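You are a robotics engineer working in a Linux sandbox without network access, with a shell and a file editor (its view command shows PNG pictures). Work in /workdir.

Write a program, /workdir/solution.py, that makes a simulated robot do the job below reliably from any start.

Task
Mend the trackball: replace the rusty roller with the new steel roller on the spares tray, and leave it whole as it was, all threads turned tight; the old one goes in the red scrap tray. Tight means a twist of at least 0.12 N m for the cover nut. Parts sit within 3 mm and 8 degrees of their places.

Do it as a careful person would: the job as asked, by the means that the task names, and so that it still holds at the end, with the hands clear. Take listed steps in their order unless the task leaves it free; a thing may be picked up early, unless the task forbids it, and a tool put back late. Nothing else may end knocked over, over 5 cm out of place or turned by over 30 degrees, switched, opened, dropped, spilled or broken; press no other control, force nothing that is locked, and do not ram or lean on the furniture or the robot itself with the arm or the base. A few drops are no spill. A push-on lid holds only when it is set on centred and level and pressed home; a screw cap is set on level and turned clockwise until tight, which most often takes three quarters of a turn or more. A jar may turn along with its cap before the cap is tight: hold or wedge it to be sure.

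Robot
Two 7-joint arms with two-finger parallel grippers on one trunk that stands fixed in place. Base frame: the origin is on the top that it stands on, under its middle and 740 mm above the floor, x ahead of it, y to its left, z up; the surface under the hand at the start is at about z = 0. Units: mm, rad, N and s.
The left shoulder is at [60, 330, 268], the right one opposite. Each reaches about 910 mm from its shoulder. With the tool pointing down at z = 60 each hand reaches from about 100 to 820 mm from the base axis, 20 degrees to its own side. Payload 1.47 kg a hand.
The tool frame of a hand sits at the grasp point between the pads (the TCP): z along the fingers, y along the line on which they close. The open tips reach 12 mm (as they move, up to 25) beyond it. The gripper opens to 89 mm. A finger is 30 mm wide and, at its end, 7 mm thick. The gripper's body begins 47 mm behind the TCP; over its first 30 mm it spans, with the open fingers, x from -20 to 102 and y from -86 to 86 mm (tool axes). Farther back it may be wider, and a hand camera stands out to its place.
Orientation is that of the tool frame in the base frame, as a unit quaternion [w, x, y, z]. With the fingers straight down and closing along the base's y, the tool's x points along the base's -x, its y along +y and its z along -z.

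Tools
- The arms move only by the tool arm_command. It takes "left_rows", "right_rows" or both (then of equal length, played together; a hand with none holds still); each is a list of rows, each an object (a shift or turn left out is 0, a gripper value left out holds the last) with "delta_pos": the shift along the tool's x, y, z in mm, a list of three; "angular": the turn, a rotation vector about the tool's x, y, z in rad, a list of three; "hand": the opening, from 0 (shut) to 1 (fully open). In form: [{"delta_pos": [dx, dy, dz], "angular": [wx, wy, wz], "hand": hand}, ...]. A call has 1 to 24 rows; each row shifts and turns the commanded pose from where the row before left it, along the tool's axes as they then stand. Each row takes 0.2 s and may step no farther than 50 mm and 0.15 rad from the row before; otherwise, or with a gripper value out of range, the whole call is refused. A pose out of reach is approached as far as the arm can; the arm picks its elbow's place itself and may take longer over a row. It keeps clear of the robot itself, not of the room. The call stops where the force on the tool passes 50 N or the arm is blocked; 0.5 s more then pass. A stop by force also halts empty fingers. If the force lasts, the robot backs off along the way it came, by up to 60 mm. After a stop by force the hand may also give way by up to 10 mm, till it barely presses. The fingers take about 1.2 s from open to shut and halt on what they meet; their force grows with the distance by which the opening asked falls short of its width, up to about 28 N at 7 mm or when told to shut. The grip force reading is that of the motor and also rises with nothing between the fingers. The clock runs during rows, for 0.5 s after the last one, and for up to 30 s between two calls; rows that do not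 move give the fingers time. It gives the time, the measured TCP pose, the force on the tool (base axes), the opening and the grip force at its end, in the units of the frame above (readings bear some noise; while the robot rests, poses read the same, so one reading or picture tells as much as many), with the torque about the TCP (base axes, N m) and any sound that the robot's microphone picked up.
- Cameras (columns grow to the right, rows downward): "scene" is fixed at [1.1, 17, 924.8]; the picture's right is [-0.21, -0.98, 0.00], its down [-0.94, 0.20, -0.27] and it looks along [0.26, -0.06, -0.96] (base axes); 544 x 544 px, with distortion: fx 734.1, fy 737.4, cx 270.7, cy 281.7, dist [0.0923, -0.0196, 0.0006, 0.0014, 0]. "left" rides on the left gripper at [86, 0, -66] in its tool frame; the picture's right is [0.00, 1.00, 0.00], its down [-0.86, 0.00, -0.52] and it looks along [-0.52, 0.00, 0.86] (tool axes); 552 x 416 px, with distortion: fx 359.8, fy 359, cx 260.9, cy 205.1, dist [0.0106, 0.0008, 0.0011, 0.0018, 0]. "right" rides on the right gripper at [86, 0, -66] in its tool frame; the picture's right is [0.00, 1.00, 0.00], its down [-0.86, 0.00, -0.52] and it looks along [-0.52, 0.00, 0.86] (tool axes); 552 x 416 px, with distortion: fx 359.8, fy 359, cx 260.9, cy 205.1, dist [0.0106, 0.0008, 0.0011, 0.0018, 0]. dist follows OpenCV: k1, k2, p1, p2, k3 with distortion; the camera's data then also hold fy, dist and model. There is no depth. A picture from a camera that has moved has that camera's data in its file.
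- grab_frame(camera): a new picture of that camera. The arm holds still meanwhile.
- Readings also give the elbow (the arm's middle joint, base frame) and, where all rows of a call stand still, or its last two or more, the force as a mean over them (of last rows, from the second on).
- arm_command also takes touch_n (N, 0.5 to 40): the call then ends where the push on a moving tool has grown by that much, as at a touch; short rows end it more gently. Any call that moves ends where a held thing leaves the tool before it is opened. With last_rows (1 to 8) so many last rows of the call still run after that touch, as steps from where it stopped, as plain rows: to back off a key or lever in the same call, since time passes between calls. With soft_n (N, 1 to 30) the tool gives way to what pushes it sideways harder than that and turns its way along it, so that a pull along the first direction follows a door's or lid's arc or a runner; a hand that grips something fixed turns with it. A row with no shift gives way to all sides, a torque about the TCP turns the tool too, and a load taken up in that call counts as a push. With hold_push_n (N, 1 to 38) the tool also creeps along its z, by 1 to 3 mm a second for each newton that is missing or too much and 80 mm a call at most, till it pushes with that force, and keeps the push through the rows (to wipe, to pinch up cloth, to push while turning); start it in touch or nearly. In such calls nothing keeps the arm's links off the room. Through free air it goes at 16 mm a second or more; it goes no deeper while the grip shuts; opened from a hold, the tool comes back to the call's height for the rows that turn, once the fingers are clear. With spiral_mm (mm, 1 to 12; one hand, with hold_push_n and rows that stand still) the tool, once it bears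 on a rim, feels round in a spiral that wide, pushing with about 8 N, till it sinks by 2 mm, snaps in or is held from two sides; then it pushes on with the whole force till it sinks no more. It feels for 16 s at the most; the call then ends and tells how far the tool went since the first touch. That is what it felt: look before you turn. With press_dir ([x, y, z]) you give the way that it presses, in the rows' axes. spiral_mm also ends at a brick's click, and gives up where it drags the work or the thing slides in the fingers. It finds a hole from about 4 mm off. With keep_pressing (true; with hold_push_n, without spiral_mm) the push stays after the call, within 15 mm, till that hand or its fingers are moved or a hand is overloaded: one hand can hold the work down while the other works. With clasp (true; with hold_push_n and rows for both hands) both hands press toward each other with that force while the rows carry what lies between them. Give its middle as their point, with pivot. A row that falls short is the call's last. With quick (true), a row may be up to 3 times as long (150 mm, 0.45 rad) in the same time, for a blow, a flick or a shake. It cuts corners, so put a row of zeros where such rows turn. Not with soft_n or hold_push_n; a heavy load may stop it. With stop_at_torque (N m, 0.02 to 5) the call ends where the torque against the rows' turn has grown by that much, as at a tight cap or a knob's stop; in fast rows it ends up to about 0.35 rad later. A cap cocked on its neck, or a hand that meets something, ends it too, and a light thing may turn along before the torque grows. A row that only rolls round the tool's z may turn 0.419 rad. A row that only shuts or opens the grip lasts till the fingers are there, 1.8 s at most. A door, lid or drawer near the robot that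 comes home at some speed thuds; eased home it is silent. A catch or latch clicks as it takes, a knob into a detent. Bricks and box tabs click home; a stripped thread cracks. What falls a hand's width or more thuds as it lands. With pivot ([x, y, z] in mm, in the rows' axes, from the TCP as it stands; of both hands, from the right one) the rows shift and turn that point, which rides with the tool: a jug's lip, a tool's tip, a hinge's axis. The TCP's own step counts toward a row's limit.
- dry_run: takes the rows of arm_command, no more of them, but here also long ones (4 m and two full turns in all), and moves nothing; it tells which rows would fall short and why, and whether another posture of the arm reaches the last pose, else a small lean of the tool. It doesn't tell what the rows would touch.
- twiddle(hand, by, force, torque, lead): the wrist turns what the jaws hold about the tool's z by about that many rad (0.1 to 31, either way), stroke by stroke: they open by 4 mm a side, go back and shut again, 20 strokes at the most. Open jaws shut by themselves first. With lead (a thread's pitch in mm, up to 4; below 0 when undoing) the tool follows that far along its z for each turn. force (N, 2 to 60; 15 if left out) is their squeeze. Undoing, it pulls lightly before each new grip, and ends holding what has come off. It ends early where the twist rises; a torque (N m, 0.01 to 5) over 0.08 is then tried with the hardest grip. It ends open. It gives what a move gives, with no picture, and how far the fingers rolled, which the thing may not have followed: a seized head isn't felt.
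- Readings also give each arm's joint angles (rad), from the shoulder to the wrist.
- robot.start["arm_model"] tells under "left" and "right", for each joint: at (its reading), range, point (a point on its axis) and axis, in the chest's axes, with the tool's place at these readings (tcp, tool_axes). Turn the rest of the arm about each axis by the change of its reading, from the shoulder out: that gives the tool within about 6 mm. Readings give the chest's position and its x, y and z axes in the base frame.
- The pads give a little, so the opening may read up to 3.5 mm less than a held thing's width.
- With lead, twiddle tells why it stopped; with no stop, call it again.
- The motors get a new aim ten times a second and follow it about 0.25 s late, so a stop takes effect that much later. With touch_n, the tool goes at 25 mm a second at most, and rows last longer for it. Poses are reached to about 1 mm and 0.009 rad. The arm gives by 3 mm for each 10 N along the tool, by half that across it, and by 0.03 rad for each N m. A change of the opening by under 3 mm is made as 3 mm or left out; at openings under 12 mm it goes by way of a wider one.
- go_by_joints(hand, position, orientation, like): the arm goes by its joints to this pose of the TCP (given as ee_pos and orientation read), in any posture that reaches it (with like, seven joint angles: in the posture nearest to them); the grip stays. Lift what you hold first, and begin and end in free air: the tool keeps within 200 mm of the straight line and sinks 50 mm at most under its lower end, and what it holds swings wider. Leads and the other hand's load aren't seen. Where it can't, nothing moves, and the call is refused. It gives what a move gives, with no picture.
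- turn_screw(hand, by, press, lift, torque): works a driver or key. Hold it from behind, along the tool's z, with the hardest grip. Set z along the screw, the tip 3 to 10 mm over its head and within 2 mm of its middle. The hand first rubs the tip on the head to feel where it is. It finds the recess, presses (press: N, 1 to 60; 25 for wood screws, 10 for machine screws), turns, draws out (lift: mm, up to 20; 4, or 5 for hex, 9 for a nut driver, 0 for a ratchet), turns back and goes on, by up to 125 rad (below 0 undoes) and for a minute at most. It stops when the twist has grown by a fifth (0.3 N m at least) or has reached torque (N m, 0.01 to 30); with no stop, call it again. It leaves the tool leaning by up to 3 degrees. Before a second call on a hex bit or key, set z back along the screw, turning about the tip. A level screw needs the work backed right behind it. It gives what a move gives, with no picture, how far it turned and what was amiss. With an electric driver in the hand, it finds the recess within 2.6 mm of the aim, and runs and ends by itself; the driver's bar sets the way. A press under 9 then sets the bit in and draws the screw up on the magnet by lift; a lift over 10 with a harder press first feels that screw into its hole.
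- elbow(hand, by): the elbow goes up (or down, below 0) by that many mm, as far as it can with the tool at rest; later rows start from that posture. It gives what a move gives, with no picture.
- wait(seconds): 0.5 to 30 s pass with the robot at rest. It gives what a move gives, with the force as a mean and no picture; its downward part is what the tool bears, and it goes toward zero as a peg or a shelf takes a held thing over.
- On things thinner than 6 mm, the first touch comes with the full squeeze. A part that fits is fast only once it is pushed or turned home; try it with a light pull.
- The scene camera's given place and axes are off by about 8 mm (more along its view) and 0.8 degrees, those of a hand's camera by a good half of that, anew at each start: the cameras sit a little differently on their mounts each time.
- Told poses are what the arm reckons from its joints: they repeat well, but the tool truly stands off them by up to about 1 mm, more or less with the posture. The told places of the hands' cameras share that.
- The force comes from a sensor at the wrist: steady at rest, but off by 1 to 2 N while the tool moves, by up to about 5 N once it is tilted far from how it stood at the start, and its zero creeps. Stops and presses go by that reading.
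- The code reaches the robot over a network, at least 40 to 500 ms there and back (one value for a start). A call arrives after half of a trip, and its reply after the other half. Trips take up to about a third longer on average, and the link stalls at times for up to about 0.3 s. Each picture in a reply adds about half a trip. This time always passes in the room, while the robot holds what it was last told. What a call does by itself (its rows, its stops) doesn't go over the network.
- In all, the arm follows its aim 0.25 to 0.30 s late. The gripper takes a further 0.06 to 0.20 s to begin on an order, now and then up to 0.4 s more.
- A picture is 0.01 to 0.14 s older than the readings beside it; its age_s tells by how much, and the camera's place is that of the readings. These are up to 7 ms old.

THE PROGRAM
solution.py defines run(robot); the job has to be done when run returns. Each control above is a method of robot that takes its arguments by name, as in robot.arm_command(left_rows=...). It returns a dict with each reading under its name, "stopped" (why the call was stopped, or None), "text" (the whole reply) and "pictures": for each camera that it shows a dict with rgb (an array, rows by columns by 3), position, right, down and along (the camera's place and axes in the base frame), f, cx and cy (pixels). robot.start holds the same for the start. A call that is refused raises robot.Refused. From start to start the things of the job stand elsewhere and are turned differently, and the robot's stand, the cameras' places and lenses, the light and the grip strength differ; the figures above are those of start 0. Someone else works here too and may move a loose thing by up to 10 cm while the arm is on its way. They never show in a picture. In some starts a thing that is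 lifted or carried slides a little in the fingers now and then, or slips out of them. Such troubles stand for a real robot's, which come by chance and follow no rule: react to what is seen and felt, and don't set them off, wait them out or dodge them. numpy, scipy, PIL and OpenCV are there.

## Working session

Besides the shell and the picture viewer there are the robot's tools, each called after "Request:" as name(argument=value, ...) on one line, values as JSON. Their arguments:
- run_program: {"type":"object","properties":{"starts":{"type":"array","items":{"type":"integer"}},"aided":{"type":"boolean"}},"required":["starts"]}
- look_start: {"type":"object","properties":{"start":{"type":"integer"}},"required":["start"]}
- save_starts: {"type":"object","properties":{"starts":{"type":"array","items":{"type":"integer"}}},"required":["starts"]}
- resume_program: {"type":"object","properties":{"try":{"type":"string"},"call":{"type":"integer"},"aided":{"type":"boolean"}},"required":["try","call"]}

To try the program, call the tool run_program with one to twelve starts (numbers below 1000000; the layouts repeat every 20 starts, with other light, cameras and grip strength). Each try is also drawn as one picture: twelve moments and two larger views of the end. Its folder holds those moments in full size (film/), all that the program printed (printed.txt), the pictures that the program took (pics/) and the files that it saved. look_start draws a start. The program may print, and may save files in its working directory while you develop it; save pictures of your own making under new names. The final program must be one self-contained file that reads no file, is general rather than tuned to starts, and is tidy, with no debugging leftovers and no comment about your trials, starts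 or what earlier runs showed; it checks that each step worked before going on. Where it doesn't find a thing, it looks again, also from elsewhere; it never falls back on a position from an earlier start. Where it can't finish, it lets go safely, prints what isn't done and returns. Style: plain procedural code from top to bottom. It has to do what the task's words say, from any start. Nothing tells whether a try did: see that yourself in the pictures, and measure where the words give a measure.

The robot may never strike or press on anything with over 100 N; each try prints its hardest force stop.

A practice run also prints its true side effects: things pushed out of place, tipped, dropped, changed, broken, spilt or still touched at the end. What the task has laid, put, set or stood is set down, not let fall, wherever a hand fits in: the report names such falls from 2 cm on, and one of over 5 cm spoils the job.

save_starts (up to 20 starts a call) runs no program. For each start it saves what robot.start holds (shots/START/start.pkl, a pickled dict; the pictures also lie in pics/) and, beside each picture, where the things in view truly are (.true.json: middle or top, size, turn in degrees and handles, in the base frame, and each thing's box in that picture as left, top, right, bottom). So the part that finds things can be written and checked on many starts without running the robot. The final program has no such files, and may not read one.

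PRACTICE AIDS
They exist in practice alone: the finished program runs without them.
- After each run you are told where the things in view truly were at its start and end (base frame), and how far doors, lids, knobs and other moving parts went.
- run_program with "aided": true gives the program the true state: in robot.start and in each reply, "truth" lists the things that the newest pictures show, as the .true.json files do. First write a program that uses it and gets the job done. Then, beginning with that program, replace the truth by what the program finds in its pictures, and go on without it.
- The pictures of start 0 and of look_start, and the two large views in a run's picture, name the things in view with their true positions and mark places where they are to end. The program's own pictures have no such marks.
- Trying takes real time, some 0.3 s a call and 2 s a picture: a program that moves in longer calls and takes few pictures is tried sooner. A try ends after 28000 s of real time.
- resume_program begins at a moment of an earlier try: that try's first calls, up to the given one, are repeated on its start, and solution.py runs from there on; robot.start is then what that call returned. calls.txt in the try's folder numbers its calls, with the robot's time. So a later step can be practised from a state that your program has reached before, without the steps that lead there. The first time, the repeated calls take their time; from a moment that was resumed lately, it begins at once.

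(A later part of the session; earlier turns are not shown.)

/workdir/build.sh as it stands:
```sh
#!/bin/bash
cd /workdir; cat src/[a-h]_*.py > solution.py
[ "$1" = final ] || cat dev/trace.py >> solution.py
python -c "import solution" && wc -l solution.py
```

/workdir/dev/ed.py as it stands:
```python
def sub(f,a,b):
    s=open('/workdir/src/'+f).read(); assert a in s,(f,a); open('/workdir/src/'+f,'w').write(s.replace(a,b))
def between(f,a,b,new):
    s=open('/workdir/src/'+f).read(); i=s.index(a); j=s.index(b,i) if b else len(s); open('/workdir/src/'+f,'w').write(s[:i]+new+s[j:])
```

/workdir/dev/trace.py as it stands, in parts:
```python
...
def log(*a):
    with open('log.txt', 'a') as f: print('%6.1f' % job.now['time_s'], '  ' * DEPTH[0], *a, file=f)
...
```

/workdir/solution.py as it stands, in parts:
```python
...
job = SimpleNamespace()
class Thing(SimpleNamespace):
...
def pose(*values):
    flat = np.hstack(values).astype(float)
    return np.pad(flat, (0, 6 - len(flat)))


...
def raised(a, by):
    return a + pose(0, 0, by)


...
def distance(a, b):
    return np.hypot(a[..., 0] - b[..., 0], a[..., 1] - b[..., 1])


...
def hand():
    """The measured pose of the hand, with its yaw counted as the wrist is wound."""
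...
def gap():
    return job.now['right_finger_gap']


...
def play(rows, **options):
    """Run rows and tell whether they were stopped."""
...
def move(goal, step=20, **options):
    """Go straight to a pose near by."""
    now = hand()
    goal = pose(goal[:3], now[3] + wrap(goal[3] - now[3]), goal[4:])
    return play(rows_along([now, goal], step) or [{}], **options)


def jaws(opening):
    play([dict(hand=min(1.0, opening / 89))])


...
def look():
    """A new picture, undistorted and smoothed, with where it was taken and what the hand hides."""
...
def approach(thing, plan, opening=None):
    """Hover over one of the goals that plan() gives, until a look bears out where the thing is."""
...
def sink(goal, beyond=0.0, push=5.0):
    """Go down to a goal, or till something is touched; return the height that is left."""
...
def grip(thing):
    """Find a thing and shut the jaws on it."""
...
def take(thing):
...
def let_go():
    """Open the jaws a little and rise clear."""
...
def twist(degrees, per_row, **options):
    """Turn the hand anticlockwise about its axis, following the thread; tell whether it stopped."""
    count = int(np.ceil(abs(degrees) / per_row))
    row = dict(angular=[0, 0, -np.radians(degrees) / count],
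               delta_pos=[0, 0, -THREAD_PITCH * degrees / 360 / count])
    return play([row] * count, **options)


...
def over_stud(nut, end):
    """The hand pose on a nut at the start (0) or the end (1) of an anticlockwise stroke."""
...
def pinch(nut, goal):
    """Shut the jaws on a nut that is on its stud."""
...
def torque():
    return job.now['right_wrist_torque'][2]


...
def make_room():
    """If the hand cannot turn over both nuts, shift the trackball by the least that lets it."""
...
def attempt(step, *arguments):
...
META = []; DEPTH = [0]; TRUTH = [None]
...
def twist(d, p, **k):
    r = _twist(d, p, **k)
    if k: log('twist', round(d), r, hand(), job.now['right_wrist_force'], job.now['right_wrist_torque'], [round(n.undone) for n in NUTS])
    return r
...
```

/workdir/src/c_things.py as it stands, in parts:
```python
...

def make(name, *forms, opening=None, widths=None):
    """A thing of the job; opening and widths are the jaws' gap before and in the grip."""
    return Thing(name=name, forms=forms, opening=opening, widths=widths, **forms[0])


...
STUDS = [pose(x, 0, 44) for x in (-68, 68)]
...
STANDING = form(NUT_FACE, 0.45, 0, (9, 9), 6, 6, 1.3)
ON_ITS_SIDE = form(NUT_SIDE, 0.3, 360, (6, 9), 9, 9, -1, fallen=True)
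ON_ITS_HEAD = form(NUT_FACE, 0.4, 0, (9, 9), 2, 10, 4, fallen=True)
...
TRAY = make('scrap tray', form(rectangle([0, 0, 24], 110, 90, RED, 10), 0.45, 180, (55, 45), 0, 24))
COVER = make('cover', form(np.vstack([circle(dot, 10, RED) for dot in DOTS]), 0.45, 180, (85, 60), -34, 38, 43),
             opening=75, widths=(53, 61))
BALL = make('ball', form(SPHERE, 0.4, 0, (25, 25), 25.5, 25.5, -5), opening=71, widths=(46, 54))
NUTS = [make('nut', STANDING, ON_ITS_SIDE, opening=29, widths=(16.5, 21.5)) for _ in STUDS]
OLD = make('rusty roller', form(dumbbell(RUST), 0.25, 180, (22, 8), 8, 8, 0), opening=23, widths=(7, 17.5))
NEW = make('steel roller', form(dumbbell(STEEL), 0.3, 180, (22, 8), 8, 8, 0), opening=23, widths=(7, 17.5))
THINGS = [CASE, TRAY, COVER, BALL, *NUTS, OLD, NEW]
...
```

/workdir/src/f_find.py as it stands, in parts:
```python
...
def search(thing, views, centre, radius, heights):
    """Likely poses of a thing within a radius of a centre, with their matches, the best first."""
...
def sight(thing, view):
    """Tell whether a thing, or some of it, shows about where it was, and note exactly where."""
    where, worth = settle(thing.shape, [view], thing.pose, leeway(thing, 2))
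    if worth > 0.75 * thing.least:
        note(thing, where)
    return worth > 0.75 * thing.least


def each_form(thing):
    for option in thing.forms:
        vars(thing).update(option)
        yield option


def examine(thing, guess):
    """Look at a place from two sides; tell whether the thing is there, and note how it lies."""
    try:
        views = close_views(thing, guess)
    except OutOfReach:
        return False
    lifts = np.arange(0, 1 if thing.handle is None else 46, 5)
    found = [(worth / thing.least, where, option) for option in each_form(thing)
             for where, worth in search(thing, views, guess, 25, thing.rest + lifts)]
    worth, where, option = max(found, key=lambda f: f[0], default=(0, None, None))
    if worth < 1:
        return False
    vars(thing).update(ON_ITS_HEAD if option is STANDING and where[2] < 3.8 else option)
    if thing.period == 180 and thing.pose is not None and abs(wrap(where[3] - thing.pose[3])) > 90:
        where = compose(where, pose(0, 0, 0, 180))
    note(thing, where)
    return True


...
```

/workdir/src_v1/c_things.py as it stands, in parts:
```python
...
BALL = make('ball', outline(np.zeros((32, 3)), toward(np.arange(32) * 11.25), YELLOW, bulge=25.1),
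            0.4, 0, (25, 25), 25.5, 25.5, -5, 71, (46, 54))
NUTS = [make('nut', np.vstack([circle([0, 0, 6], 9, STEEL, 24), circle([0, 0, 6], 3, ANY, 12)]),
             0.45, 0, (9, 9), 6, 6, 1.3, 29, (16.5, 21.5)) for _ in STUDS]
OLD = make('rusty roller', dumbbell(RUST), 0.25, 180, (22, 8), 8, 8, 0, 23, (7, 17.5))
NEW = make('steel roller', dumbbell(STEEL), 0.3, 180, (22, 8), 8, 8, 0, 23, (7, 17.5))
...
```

```bash
cd /workdir && for s in 1 2 7 17; do echo == $s; grep -A60 -m1 "> press_home" runs/023_start$s/log.txt | grep -v -E "sight case|refit|> find|examine case" | head -24 | cut -c1-185; done
```

```text
== 1
1770.4    > press_home . (call 999)
1785.2      sink left 0.7 xy [ 0.1 -0.1] [ 240.6 -102.1   53.   -98.2   -0.    -0. ] [0.2, 0.7, 0.1]
1797.8  sight steel roller v127 True 0.39 [ 241.  -101.7   22.   -99.7   -0.    -0. ] ERR [1.  0.3 0. ] yaw -1.7 tilt 0
1803.7  sink left 4.3 xy [0.3 0.3] [ 241.  -101.7   43.    80.3    0.     0. ] [-0.2, 0.3, 1.0]
1813.8    examine steel roller v129 True [ 241.  -101.7   22. ] -> [ 240.6 -102.5   21.5  -98.5   -0.7   -0. ]  ERR [ 0.6 -0.5 -0.5] yaw -0.5 tilt 0 ['0.40 0.28']
1821.9  sight steel roller v130 True 0.37 [ 241.  -102.1   21.5  -99.6   -0.7   -0. ] ERR [ 1.  -0.1 -0.5] yaw -1.6 tilt 0
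1827.9  sink left 4.9 xy [0.3 1.5] [ 241.  -102.1   42.5   80.4    0.     0. ] [-0.3, 0.6, 0.7]
1837.8    examine steel roller v132 True [ 241.  -102.1   21.5] -> [ 240.7 -102.4   20.9  -99.    -1.5   -0. ]  ERR [ 0.7 -0.4 -1.1] yaw -1.0 tilt 0 ['0.42 0.21']
1846.0  sight steel roller v133 True 0.47 [ 240.9 -102.4   20.9  -99.3   -1.5   -0. ] ERR [ 0.9 -0.4 -1.1] yaw -1.3 tilt 0
1851.3  sink left 12.5 xy [0.6 0.5] [ 237.9 -121.2   42.4   80.7    0.     0. ] [0.0, 0.6, 0.6]
1861.0    examine steel roller v135 True [ 240.9 -102.4   20.9] -> [ 240.7 -101.8   21.7  -98.1    0.4    0. ]  ERR [ 0.7  0.2 -0.3] yaw -0.1 tilt 0 ['0.42 0.40']
1869.3  sight steel roller v136 True 0.38 [ 241.1 -101.6   21.7  -99.4    0.4    0. ] ERR [ 1.1  0.4 -0.3] yaw -1.4 tilt 0
1875.2  sink left -0.3 xy [-0.4  0.3] [ 241.1 -101.6   42.7   80.6    0.     0. ] [0.4, 0.5, 0.5]
1876.5  take steel roller gap 10.0 force 27.4 [ -0.2   0.  -20.7 179.7   0.6  -0.3]
1884.0  sink left 11.4 xy [-0.   0.5] [ 240.6 -104.3   42.7   81.4   -0.1   -0.3] [0.2, 0.8, 0.6]
1886.8  PERCHED 2.4222611445127327
1887.8  > fit_new_roller (call 1073)
1896.5      examine steel roller v139 True [ 240.7 -104.    33.5] -> [ 240.5 -101.9   25.2  -99.4  -12.     0. ]  ERR [ 0.5  0.1 -1.8] yaw 0.6 tilt 13 ['0.44 0.13']
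1896.5    > press_home . (call 1080)
1909.8      sink left 9.6 xy [0.5 0.5] [ 240.9 -101.9   53.    81.4    0.     0. ] [0.6, 0.9, 1.1]
1916.2      sink left 9.6 xy [-0.2  0.2] [ 240.9 -101.9   53.    81.4    0.     0. ] [0.3, 0.8, 0.6]
1922.7      sink left 9.3 xy [1.2 0.5] [ 240.9 -101.9   53.    81.4    0.     0. ] [0.8, 1.2, 1.6]
1929.9      sink left 9.3 xy [-0.1  0.7] [ 240.9 -101.9   53.    81.4    0.     0. ] [0.4, 0.9, 0.8]
1933.7      !! press_home the steel roller does not go down into its cradle
== 2
1727.8    > press_home . (call 947)
1741.0      sink left 1.5 xy [ 0.2 -0.2] [ 291.8 -116.9   53.   -40.2   -0.    -0. ] [0.9, 0.4, 0.6]
1748.8  sight steel roller v123 True 0.43 [ 291.9 -116.7   22.   -38.9   -0.    -0. ] ERR [-0.1  0.3  0. ] yaw 1.1 tilt 0
1754.8  sink left 0.2 xy [-0.4 -0.3] [ 291.9 -116.7   43.   -38.9    0.     0. ] [1.5, 0.5, -0.2]
1756.2  take steel roller gap 10.2 force 19.9 [ -0.2   0.  -21.4   0.4   0.1   0.1]
1763.8  sink left 12.5 xy [ 0.7 -0.2] [ 293.7 -118.5   43.2  -40.4    0.1   -0.1] [1.4, 0.1, 0.3]
1767.0  PERCHED 2.0908691065054903
1768.0  > fit_new_roller (call 975)
1779.5      examine steel roller v126 True [ 294.2 -118.4   34.5] -> [ 284.6 -120.1   14.2 -117.5   -2.    -0. ]  ERR [-0.4 -0.1 -1.8] yaw 0.5 tilt 67 ['0.44 0.24']
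1787.6    sight steel roller v127 True 0.48 [ 283.6 -121.    14.3 -119.2   -2.    -0. ] ERR [-1.4 -1.  -1.7] yaw -1.2 tilt 67
1793.7    sink left 13.2 xy [ 1.4 -0.3] [ 283.6 -121.    35.3   60.8    0.     0. ] [1.9, -1.0, 1.1]
1793.7    !! fit_new_roller the grip on the steel roller missed
1795.3  > fit_new_roller (call 990)
1804.5      examine steel roller v129 True [ 283.6 -121.    14.3] -> [ 284.8 -120.    15.1 -118.3   -1.2   -0. ]  ERR [-0.2  0.  -0.9] yaw -0.3 tilt 67 ['0.46 0.23']
1812.5    sight steel roller v130 True 0.47 [ 283.8 -120.4   15.1 -119.4   -1.2   -0. ] ERR [-1.2 -0.4 -0.9] yaw -1.4 tilt 67
1818.3    sink left 14.7 xy [0.2 0.1] [ 283.8 -120.4   36.1   60.6    0.     0. ] [2.0, -0.3, 1.0]
1818.3    !! fit_new_roller the grip on the steel roller missed
1819.9  > fit_new_roller (call 1005)
1829.2      examine steel roller v132 True [ 283.8 -120.4   15.1] -> [ 284.8 -119.9   15.3 -118.5   -1.4   -0. ]  ERR [-0.2  0.1 -0.7] yaw -0.5 tilt 67 ['0.45 0.23']
1837.3    sight steel roller v133 True 0.48 [ 283.9 -120.2   15.3 -119.4   -1.4   -0. ] ERR [-1.1 -0.2 -0.7] yaw -1.4 tilt 67
1843.0    sink left 15.3 xy [-0.4  0.1] [ 274.6 -136.7   36.7   60.6    0.     0. ] [1.0, -0.2, 0.2]
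1843.0    !! fit_new_roller the grip on the steel roller missed
1844.7  > fit_new_roller (call 1020)
1853.8      examine steel roller v135 True [ 283.9 -120.2   15.3] -> [ 284.7 -119.9   15.4 -118.8   -1.4   -0. ]  ERR [-0.3  0.1 -0.6] yaw -0.8 tilt 67 ['0.43 0.25']
== 7
1768.5    > press_home . (call 1058)
1780.8      sink left 1.2 xy [-0.4 -0.1] [208.4 -93.7  53.  -62.6   0.    0. ] [-0.3, -0.6, 0.3]
1792.0  sight steel roller v127 True 0.44 [208.8 -92.7  22.  -63.3   0.    0. ] ERR [0.8 0.3 0. ] yaw -0.3 tilt 105
1797.0  sink left 0.1 xy [ 0.2 -0.6] [208.8 -92.7  43.  116.7   0.    0. ] [0.3, -0.7, -0.8]
1798.2  take steel roller gap 10.1 force 24.0 [   0.8    0.   -21.2 -179.8    0.2   -0.1]
1804.5  sink left 11.6 xy [-0.3 -0.5] [209.2 -95.7  43.5 117.1  -0.1  -0.1] [0.5, -0.9, -0.2]
1806.9  PERCHED 2.4167712853338625
1807.7  > fit_new_roller (call 1087)
1814.6      examine steel roller v130 True [209.  -96.2  33.5] -> [ 212.7 -101.6   24.6  -66.4  -19.6    0. ]  ERR [ 0.7  0.4 -0.4] yaw -3.4 tilt 117 ['0.40 0.18']
1821.8    sight steel roller v131 True 0.40 [ 213.  -103.1   25.1  -62.4  -19.6    0. ] ERR [ 1.  -1.1  0.1] yaw 0.6 tilt 117
1826.5    sink left 2.7 xy [-0.1  0.9] [ 221.3 -119.    52.5  -62.4    0.     0. ] [0.2, -0.9, 1.0]
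1827.7    take steel roller gap 16.0 force 23.9 [-17.6   0.  -30.3  -0.1 -19.5  -0.2]
1827.7    > put_aside (call 1102)
1837.3      sink left 1.2 xy [0.3 0.1] [ 322.3 -133.7   30.7  -62.3   19.5    0.3] [0.5, -0.8, -1.0]
1842.8    sight steel roller v132 True 0.45 [ 310.3 -109.3    8.   -62.6   -0.    -0. ] ERR [ 0.3  0.7 -0. ] yaw -0.6 tilt 120
1848.4    sink left 0.2 xy [ 0.3 -0.6] [ 310.3 -109.3   29.   -62.6    0.     0. ] [0.3, -0.8, -0.6]
1849.6    take steel roller gap 15.5 force 24.3 [ -0.7   0.  -21.2  -0.3   0.1   0.4]
1857.9    sink left 9.2 xy [0.5 0.8] [208.9 -94.2  43.2 -63.1   0.4  -0.4] [0.3, -0.6, -1.1]
1871.5    examine steel roller v135 True [208.3 -93.6  22. ] -> [208.4 -93.8  21.7 -63.2   0.7   0. ]  ERR [ 0.4  0.2 -0.3] yaw -0.2 tilt 105 ['0.42 0.19']
1871.5    > press_home . (call 1132)
1883.5      sink left 0.5 xy [0.3 0.2] [208.3 -94.   53.  -62.7  -0.    0. ] [0.3, -0.9, -0.7]
1898.0  examine steel roller v138 True [208.3 -94.   22. ] -> [208.9 -94.1  22.1 -63.2   0.3  -0. ]  ERR [ 0.9 -0.1  0.1] yaw -0.2 tilt 105 ['0.44 0.44']
1906.8  sight steel roller v139 True 0.43 [209.  -93.8  22.  -63.   -0.    0. ] ERR [1.  0.2 0. ] yaw 0.0 tilt 105
1911.7  sink left 0.5 xy [0.8 0.4] [209.  -93.8  43.  117.    0.    0. ] [0.2, -0.7, -0.7]
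== 17
1612.6    > press_home . (call 834)
1626.8      sink left 0.2 xy [-0.   0.2] [222.6 -95.3  53.5  57.1  -0.3  -0.1] [0.0, -0.2, -0.4]
1635.1  sight steel roller v106 True 0.36 [ 222.7  -95.    22.5 -122.6    0.3    0.1] ERR [0.7 1.  0.5] yaw 1.4 tilt 0
1641.2  sink left -0.6 xy [ 0.4 -0.2] [222.7 -95.   43.5  57.4   0.    0. ] [-0.1, 0.2, 0.4]
1643.2  take steel roller gap 10.0 force 23.7 [ -0.    0.  -20.5 179.8   0.6   0.4]
1651.4  sink left 11.8 xy [ 0.7 -0.1] [221.1 -97.3  43.2  57.1   0.5   0.3] [-0.2, -0.1, 0.9]
1654.3  PERCHED 2.4222611445127327
1655.4  > fit_new_roller (call 862)
1665.5      examine steel roller v109 True [222.1 -97.   34.3] -> [ 222.5  -95.9   26.4 -120.6  -10.2    0. ]  ERR [ 0.5  1.1 -1.6] yaw -0.6 tilt 16 ['0.38 0.19']
1665.5    > press_home . (call 869)
1679.2      sink left 10.2 xy [0.6 0. ] [222.7 -94.8  53.5  57.3  -0.3  -0.1] [0.1, 0.0, 0.3]
1686.4      sink left 7.5 xy [-0.5  0.6] [222.7 -94.8  53.5  57.3  -0.3  -0.1] [-0.2, -0.1, 1.1]
1693.8      sink left 5.4 xy [0.2 0.3] [222.7 -94.8  53.5  57.3  -0.3  -0.1] [0.0, 0.1, 0.6]
1702.4      sink left 3.1 xy [0.  0.7] [222.7 -94.8  53.5  57.3  -0.3  -0.1] [0.5, 0.9, 1.0]
1715.7  examine steel roller v112 False [222.7 -94.8  22.5] -> [ 222.7  -94.8   22.5 -122.7    0.3    0.1]  ERR [ 1.7 12.2 -2.5] yaw 1.3 tilt 40 ['0.27 0.20']
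1724.8  sight steel roller v113 False 0.15 [ 221.5  -93.2   22.5 -126.9    0.3    0.1] ERR [ 0.5 13.8 -2.5] yaw -2.9 tilt 40
1735.3    examine steel roller v115 False [222.7 -94.8  22.5] -> [ 222.7  -94.8   22.5 -122.7    0.3    0.1]  ERR [ 1.7 12.2 -2.5] yaw 1.3 tilt 40 ['0.28 0.26']
1749.3    chart [ 476.    1. -136.]
1768.2    examine steel roller v120 False [456.3  18.    8. ] -> [ 222.7  -94.8   22.5 -122.7    0.3    0.1]  ERR [ 1.7 12.2 -2.5] yaw 1.3 tilt 40 ['0.28 0.25']
1781.7    examine steel roller v122 False [ 247.5 -207.5    8. ] -> [ 222.7  -94.8   22.5 -122.7    0.3    0.1]  ERR [ 1.7 12.2 -2.5] yaw 1.3 tilt 40 ['0.16 0.09']
1785.8    dry: right hand would fall short: row 1, 2 (row 1: the arm would meet the robot's body; short by 10.0 mm and 0.175 rad; another posture of the arm reaches the last pose)
1785.8    dry: right hand would fall short: row 1, 2 (row 1: the arm would meet the robot's body; short by 14.0 mm and 0.192 rad; another posture of the arm reaches the last pose)
1785.8    dry: right hand would fall short: row 1, 2 (row 1: the arm would meet the robot's body; short by 10.0 mm and 0.209 rad; another posture of the arm reaches the last pose)
1785.8    dry: right hand would fall short: row 1 (row 1: the arm would meet the robot's body; short by 53.0 mm and 0.576 rad; another posture of the arm reaches the last pose)
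```

```bash
cd /workdir && python - <<'EOF'
import glob,re
for f in sorted(glob.glob('runs/02[013]_start*/log.txt')):
    L=open(f).read().split('\n'); out=[]
    for i,l in enumerate(L):
        if 'refit steel' in l and not any('PERCHED' in x for x in L[i:i+5]):
            g=[x for x in L[:i] if 'take steel' in x][-1]
            s=[re.search(r'left (\S+)',x).group(1) for x in L[i+2:i+8] if 'sink left' in x]
            e=[x for x in L[i:i+10] if 'examine steel' in x][:1]
            print(f[5:16], re.search(r'gap (\S+)',g).group(1), re.search(r'\[\s*(\S+)',l).group(1), s[:2], re.search(r'tilt (\S+)',e[0]).group(1) if e else '', re.search(r'-> \[(.*?)\]',e[0]).group(1).split()[2::2] if e else '')
EOF
awk '$2>1703 && $2<1724' runs/023_start7/calls.txt; awk '$2>509 && $2<535' runs/021_start3/calls.txt; python -c "
import cv2,numpy as np
ims=[cv2.imread(f'runs/023_start7/v{n:03d}.png') for n in (119,120,121)]+[cv2.imread(f'runs/021_start3/v{n:03d}.png') for n in (28,29,30)]
cv2.imwrite('/tmp/m.png',np.vstack([np.hstack(ims[:3]),np.hstack(ims[3:])]))"
```

```text
020_start1/ 10.0 -0.1 ['9.2', '0.1'] 15 ['21.1', '-2.5']
020_start2/ 15.7 -0.1 ['9.9', '-0.9'] 15 ['22.3', '0.4']
021_start0/ 15.7 -1.2 ['8.0', '-0.1'] 15 ['21.7', '2.3']
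021_start12 10.0 -0.7 ['3.4', '0.8'] 0 ['21.4', '1.4']
021_start13 9.9 -0.4 ['9.3', '0.2'] 26 ['22.3', '-0.']
021_start15 10.0 -0.1 ['9.4', '0.4'] 15 ['21.2', '1.3']
021_start3/ 15.6 -2. ['8.7'] 13 ['25.8', '-11.4']
021_start9/ 10.1 -0.4 ['-0.1'] 0 ['19.2', '-9.3']
023_start1/ 15.6 0.8 ['8.7', '0.7'] 0 ['21.5', '0.6']
023_start1/ 16.0 -0.6 ['7.8', '1.1'] 38 ['21.1', '-1.8']
023_start11 16.1 0.4 ['-0.3', '1.0'] 3 ['22.1', '-0.5']
023_start16 9.9 -0.3 ['-0.3', '1.3'] 0 ['21.7', '-1.']
023_start16 9.9 -0.4 ['0.0', '1.3'] 15 ['21.4', '-0.9']
023_start17 10.0 0.2 ['-0.5', '0.2'] 0 ['20.9', '3.']
1019 1703.1 s arm_command
1020 1703.2 s grab_frame
1021 1704.5 s arm_command
1022 1705.3 s arm_command
1023 1709.4 s arm_command
1024 1710.6 s arm_command
1025 1712.2 s arm_command
1026 1714.0 s arm_command
1027 1714.1 s dry_run
1028 1719.5 s arm_command
1029 1719.6 s grab_frame
1030 1719.7 s dry_run
1031 1723.3 s arm_command
1032 1723.4 s grab_frame
285 509.4 s arm_command
286 509.8 s grab_frame
287 511.4 s arm_command
288 512.6 s arm_command
289 517.0 s arm_command
290 518.4 s arm_command
291 520.3 s arm_command
292 522.4 s arm_command
293 522.6 s dry_run
294 528.3 s arm_command
295 529.4 s arm_command
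296 529.7 s grab_frame
297 530.2 s dry_run
298 534.1 s arm_command
299 534.4 s grab_frameTraceback (most recent call last):
  File "<stdin>", line 9, in <module>
AttributeError: 'NoneType' object has no attribute 'group'
```

View /tmp/m.png

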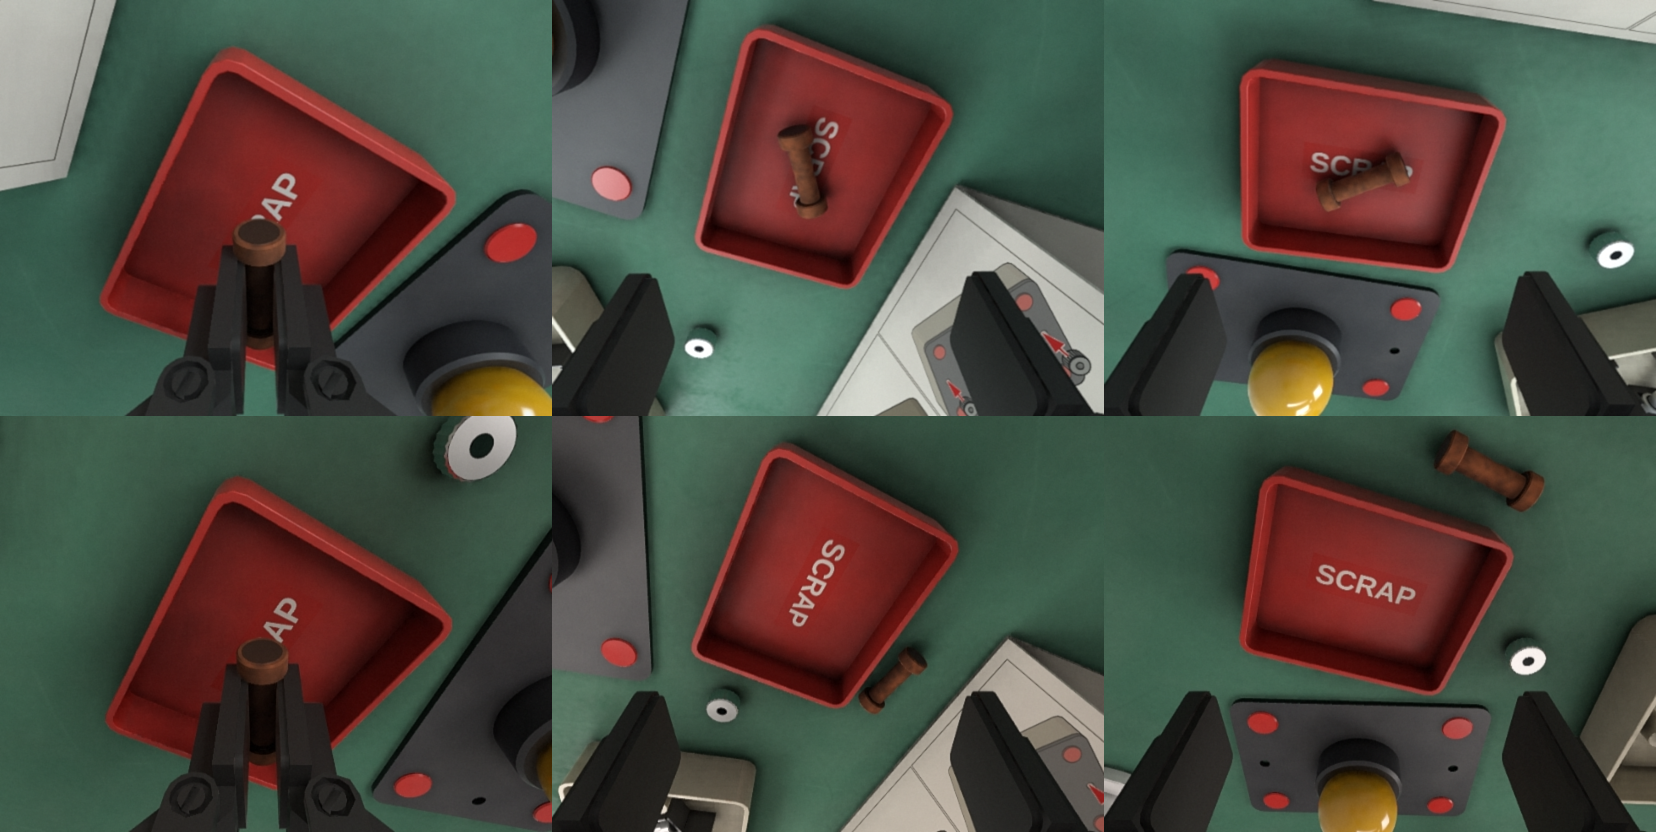

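```bash
cd /workdir && cat > /tmp/e3.py <<'EOF'
exec(open('/workdir/dev/ed.py').read())
sub('c_things.py', '''def make(name, *forms, opening=None, widths=None):
    """A thing of the job; opening and widths are the jaws' gap before and in the grip."""
    return Thing(name=name, forms=forms, opening=opening, widths=widths, **forms[0])''',
'''def make(name, usual, opening=None, widths=None, forms=({},)):
    """A thing of the job; opening and widths are the jaws' gap before and in the grip."""
    return Thing(name=name, opening=opening, widths=widths, forms=forms, **usual)''')
sub('c_things.py', "make('nut', STANDING, ON_ITS_SIDE, opening=29, widths=(16.5, 21.5))", "make('nut', STANDING, 29, (16.5, 21.5), (STANDING, ON_ITS_SIDE))")
sub('c_things.py', '''38, 43),
             opening=75, widths=(53, 61))''', '''38, 43),
             75, (53, 61))''')
sub('c_things.py', "opening=71, widths=(46, 54)", "71, (46, 54)")
sub('c_things.py', "opening=23, widths=(7, 17.5)", "23, (7, 17.5)")
between('f_find.py', "    found = [(worth / thing.least, where, option)", "    vars(thing).update(ON_ITS_HEAD", '''    found = [(worth, where, option) for option in each_form(thing)
             for where, worth in search(thing, views, guess, 25, thing.rest + lifts)
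             if worth > thing.least and abs(where[4]) < 50]
    if not found:
        return False
    _, where, option = max(found, key=lambda f: f[0])
''')
EOF
python /tmp/e3.py; cat > dev/exp.py <<'EOF'


def true(name, near):
    look()
    T = [t for t in TRUTH[0] if t['name'] == name]
    t = min(T, key=lambda t: distance(np.array(t['centre']), near)) if T else dict(centre=0, yaw=0, tilt=0)
    return t['centre'], t['yaw'], t['tilt'], 'v%d' % (len(META) - 1)
def exp_roller():
    for k in range(12):
        take(NEW)
        g = gap(); here = hand()
        move(raised(here, 20)); sink(here, 4, 2)
        a = true('steel roller', here)
        jaws(23)
        b = true('steel roller', here)
        move(raised(hand(), 15), 15)
        c = true('steel roller', here)
        log('REL', g, gap(), a, b, c)
        let_go(); NEW.sure = sight(NEW, look())
def exp_nut():
    nut = NUTS[0]; make_room()
    goal = approach(COVER, lambda: [over_stud(nut, 0)], nut.opening)
    goal[3] += 30; move(raised(goal, 20)); idle = torque()
    pinch(nut, goal)
    log('NUT start', true('cover nut', goal), hand()[3], torque() - idle, job.now['right_finger_force'])
    for k in range(8):
        twist(4, 4); play([{}] * 2); log('NUT undo', true('cover nut', goal)[:2], round(hand()[3]), round(torque() - idle, 2), gap())
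    twist(60, 23); log('NUT undone', true('cover nut', goal)[:2], round(hand()[3]))
    twist(-40, 7)
    for k in range(32):
        twist(-4, 4); t = torque(); play([{}] * 2); log('NUT on', true('cover nut', goal)[:2], round(hand()[3]), round(t - idle, 2), round(torque() - idle, 2), gap())
    let_go()
    job.now = job.robot.arm_command(right_rows=[{}]); pinch(nut, pose(goal[:3], goal[3] + 40)); jaws(27)
    r = job.robot.twiddle(hand='right', by=1.5, force=60, torque=0.25, lead=1); log('TWIDDLE', r['text'][:400], true('cover nut', goal))
    let_go()
def _run(robot):
    job.robot, job.now = robot, robot.start
    job.mount = job.held = job.seat = job.home = None
    job.leaflet = 340, 0, -70
    for thing in THINGS: thing.pose, thing.on, thing.sure, thing.misses = None, None, False, 0
    for nut, stud in zip(NUTS, STUDS): nut.stud, nut.undone = stud, 0
    for s in (park_arms, get_bearings, exp_nut, exp_roller): attempt(s)
EOF
./build.sh && cat dev/exp.py >> solution.py
```

```text
1286 solution.py
```

Request:
run_program(starts=[2,7,12,8], aided=true)

```text
start 2: the program ran to its end; ended at 552 s after 396 calls; force stops 0; side effects: none; picture: runs/024_start2/film.png
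truly, at the start (base frame, mm): trackball case middle [278.0, -134.0, 22.0], turned -40.0 degrees; steel roller middle [356.0, -302.0, 8.0], turned 65.0 degrees; ball middle [278.0, -134.0, 41.0], turned -40.0 degrees; trackball cover middle [278.0, -134.0, 46.0], turned -40.0 degrees; cover nut middle [226.0, -90.0, 44.0], turned -40.0 degrees; cover nut middle [329.0, -177.0, 44.0], turned -40.0 degrees; red scrap tray top [363.0, 119.0, 4.0], turned 74.0 degrees; leaflet middle [556.0, -125.0, 133.0], turned -95.0 degrees; scrap tray middle [363.0, 119.0, 12.0], turned -106.0 degrees; spares tray middle [241.0, -371.0, 8.0], turned -103.0 degrees
truly, at the end (base frame, mm): trackball case middle [277.0, -134.0, 22.0], turned -40.0 degrees; steel roller middle [356.0, -309.0, 8.0], turned 64.0 degrees; ball middle [277.0, -134.0, 41.0], turned -40.0 degrees; trackball cover middle [277.0, -134.0, 46.0], turned -40.0 degrees; cover nut middle [226.0, -90.0, 44.0], turned -40.0 degrees; cover nut middle [329.0, -178.0, 44.0], turned -52.0 degrees; red scrap tray top [363.0, 119.0, 4.0], turned 74.0 degrees; spares tray middle [241.0, -371.0, 8.0], turned -103.0 degrees; leaflet middle [556.0, -125.0, 133.0], turned -95.0 degrees; scrap tray middle [363.0, 119.0, 12.0], turned -106.0 degrees
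exp_roller: the grip on the steel roller missed
exp_roller: the grip on the steel roller missed
exp_roller: the grip on the steel roller missed
exp_roller: the grip on the steel roller missed
exp_roller: the grip on the steel roller missed
exp_roller: the grip on the steel roller missed

start 7: the program ran to its end; ended at 455 s after 396 calls; force stops 0; side effects: none; picture: runs/024_start7/film.png
truly, at the start (base frame, mm): trackball case middle [188.0, -103.0, 22.0], turned -63.0 degrees; steel roller middle [346.0, -201.0, 8.0], turned 122.0 degrees; ball middle [188.0, -103.0, 41.0], turned -63.0 degrees; trackball cover middle [188.0, -103.0, 46.0], turned -63.0 degrees; cover nut middle [157.0, -43.0, 44.0], turned -63.0 degrees; cover nut middle [219.0, -163.0, 44.0], turned -63.0 degrees; red scrap tray top [313.0, 107.0, 4.0], turned 90.0 degrees; leaflet middle [488.0, -85.0, 133.0], turned -89.0 degrees; spares tray middle [228.0, -353.0, 8.0], turned -101.0 degrees; scrap tray middle [313.0, 107.0, 12.0], turned -90.0 degrees
truly, at the end (base frame, mm): trackball case middle [188.0, -103.0, 22.0], turned -63.0 degrees; steel roller middle [345.0, -197.0, 8.0], turned 125.0 degrees; ball middle [188.0, -103.0, 41.0], turned -63.0 degrees; trackball cover middle [188.0, -103.0, 46.0], turned -63.0 degrees; cover nut middle [157.0, -43.0, 44.0], turned -63.0 degrees; cover nut middle [219.0, -164.0, 44.0], turned -78.0 degrees; red scrap tray top [313.0, 107.0, 4.0], turned 90.0 degrees; leaflet middle [488.0, -85.0, 133.0], turned -89.0 degrees; spares tray middle [228.0, -353.0, 8.0], turned -101.0 degrees; scrap tray middle [313.0, 107.0, 12.0], turned -90.0 degrees
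exp_roller: the grip on the steel roller missed
exp_roller: the grip on the steel roller missed
exp_roller: the grip on the steel roller missed
exp_roller: the grip on the steel roller missed
exp_roller: the grip on the steel roller missed
exp_roller: the grip on the steel roller missed

start 12: the program ran to its end; ended at 928 s after 644 calls; force stops 0; side effects: none; picture: runs/024_start12/film.png
truly, at the start (base frame, mm): trackball case middle [188.0, 103.0, 22.0], turned -134.0 degrees; steel roller middle [243.0, -68.0, 8.0], turned -11.0 degrees; ball middle [188.0, 103.0, 41.0], turned -134.0 degrees; trackball cover middle [188.0, 103.0, 46.0], turned -134.0 degrees; cover nut middle [235.0, 152.0, 44.0], turned -134.0 degrees; cover nut middle [140.0, 54.0, 44.0], turned -134.0 degrees; red scrap tray top [365.0, 181.0, 4.0], turned 89.0 degrees; leaflet middle [535.0, 10.0, 133.0], turned -89.0 degrees; scrap tray middle [365.0, 181.0, 12.0], turned -91.0 degrees
truly, at the end (base frame, mm): trackball case middle [188.0, 102.0, 22.0], turned -134.0 degrees; steel roller middle [245.0, -59.0, 8.0], turned -9.0 degrees; ball middle [188.0, 103.0, 41.0], turned -134.0 degrees; trackball cover middle [188.0, 102.0, 46.0], turned -134.0 degrees; cover nut middle [235.0, 152.0, 44.0], turned -134.0 degrees; cover nut middle [140.0, 53.0, 44.0], turned -150.0 degrees; red scrap tray top [365.0, 181.0, 4.0], turned 89.0 degrees; spares tray middle [252.0, -280.0, 8.0], turned -84.0 degrees; leaflet middle [535.0, 10.0, 133.0], turned -89.0 degrees; scrap tray middle [365.0, 181.0, 12.0], turned -91.0 degrees
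exp_roller: the grip on the steel roller missed
exp_roller: the grip on the steel roller missed

start 8: the program ran to its end; ended at 706 s after 523 calls; force stops 0; side effects: none; picture: runs/024_start8/film.png
truly, at the start (base frame, mm): trackball case middle [155.0, -106.0, 22.0], turned -77.0 degrees; steel roller middle [366.0, -159.0, 8.0], turned -35.0 degrees; ball middle [155.0, -106.0, 41.0], turned -77.0 degrees; trackball cover middle [155.0, -106.0, 46.0], turned -77.0 degrees; cover nut middle [139.0, -40.0, 44.0], turned -77.0 degrees; cover nut middle [170.0, -172.0, 44.0], turned -77.0 degrees; red scrap tray top [368.0, 79.0, 4.0], turned 83.0 degrees; leaflet middle [539.0, -145.0, 133.0], turned -92.0 degrees; spares tray middle [269.0, -369.0, 8.0], turned -82.0 degrees; scrap tray middle [368.0, 79.0, 12.0], turned -97.0 degrees
truly, at the end (base frame, mm): trackball case middle [172.0, -83.0, 22.0], turned -77.0 degrees; steel roller middle [369.0, -157.0, 8.0], turned -33.0 degrees; ball middle [172.0, -83.0, 41.0], turned -77.0 degrees; trackball cover middle [172.0, -83.0, 46.0], turned -77.0 degrees; cover nut middle [157.0, -17.0, 44.0], turned -77.0 degrees; cover nut middle [188.0, -149.0, 44.0], turned -90.0 degrees; red scrap tray top [368.0, 79.0, 4.0], turned 83.0 degrees; leaflet middle [539.0, -145.0, 133.0], turned -92.0 degrees; scrap tray middle [368.0, 79.0, 12.0], turned -97.0 degrees; spares tray middle [269.0, -369.0, 8.0], turned -82.0 degrees
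exp_roller: the grip on the steel roller missed
exp_roller: the grip on the steel roller missed
exp_roller: the grip on the steel roller missed
exp_roller: the grip on the steel roller missed
exp_roller: the grip on the steel roller missed
exp_roller: the grip on the steel roller missed
```

```bash
cd /workdir; ls; ls runs | tail -20; wc -l src/*.py; cat dev/exp.py
```

```text
build.sh
dev
old
pics
runs
shots
solution.py
src
src_v1
start0
021_start5
021_start8
021_start9
022_start8
023_start1
023_start10
023_start11
023_start16
023_start17
023_start19
023_start2
023_start4
023_start5
023_start6
023_start7
023_start8
024_start12
024_start2
024_start7
024_start8
   47 src/a_head.py
   59 src/b_geom.py
  109 src/c_things.py
  156 src/d_move.py
  103 src/e_see.py
  174 src/f_find.py
  215 src/g_handle.py
  337 src/h_task.py
 1200 total


def true(name, near):
    look()
    T = [t for t in TRUTH[0] if t['name'] == name]
    t = min(T, key=lambda t: distance(np.array(t['centre']), near)) if T else dict(centre=0, yaw=0, tilt=0)
    return t['centre'], t['yaw'], t['tilt'], 'v%d' % (len(META) - 1)
def exp_roller():
    for k in range(12):
        take(NEW)
        g = gap(); here = hand()
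        move(raised(here, 20)); sink(here, 4, 2)
        a = true('steel roller', here)
        jaws(23)
        b = true('steel roller', here)
        move(raised(hand(), 15), 15)
        c = true('steel roller', here)
        log('REL', g, gap(), a, b, c)
        let_go(); NEW.sure = sight(NEW, look())
def exp_nut():
    nut = NUTS[0]; make_room()
    goal = approach(COVER, lambda: [over_stud(nut, 0)], nut.opening)
    goal[3] += 30; move(raised(goal, 20)); idle = torque()
    pinch(nut, goal)
    log('NUT start', true('cover nut', goal), hand()[3], torque() - idle, job.now['right_finger_force'])
    for k in range(8):
        twist(4, 4); play([{}] * 2); log('NUT undo', true('cover nut', goal)[:2], round(hand()[3]), round(torque() - idle, 2), gap())
    twist(60, 23); log('NUT undone', true('cover nut', goal)[:2], round(hand()[3]))
    twist(-40, 7)
    for k in range(32):
        twist(-4, 4); t = torque(); play([{}] * 2); log('NUT on', true('cover nut', goal)[:2], round(hand()[3]), round(t - idle, 2), round(torque() - idle, 2), gap())
    let_go()
    job.now = job.robot.arm_command(right_rows=[{}]); pinch(nut, pose(goal[:3], goal[3] + 40)); jaws(27)
    r = job.robot.twiddle(hand='right', by=1.5, force=60, torque=0.25, lead=1); log('TWIDDLE', r['text'][:400], true('cover nut', goal))
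    let_go()
def _run(robot):
    job.robot, job.now = robot, robot.start
    job.mount = job.held = job.seat = job.home = None
    job.leaflet = 340, 0, -70
    for thing in THINGS: thing.pose, thing.on, thing.sure, thing.misses = None, None, False, 0
    for nut, stud in zip(NUTS, STUDS): nut.stud, nut.undone = stud, 0
    for s in (park_arms, get_bearings, exp_nut, exp_roller): attempt(s)
```

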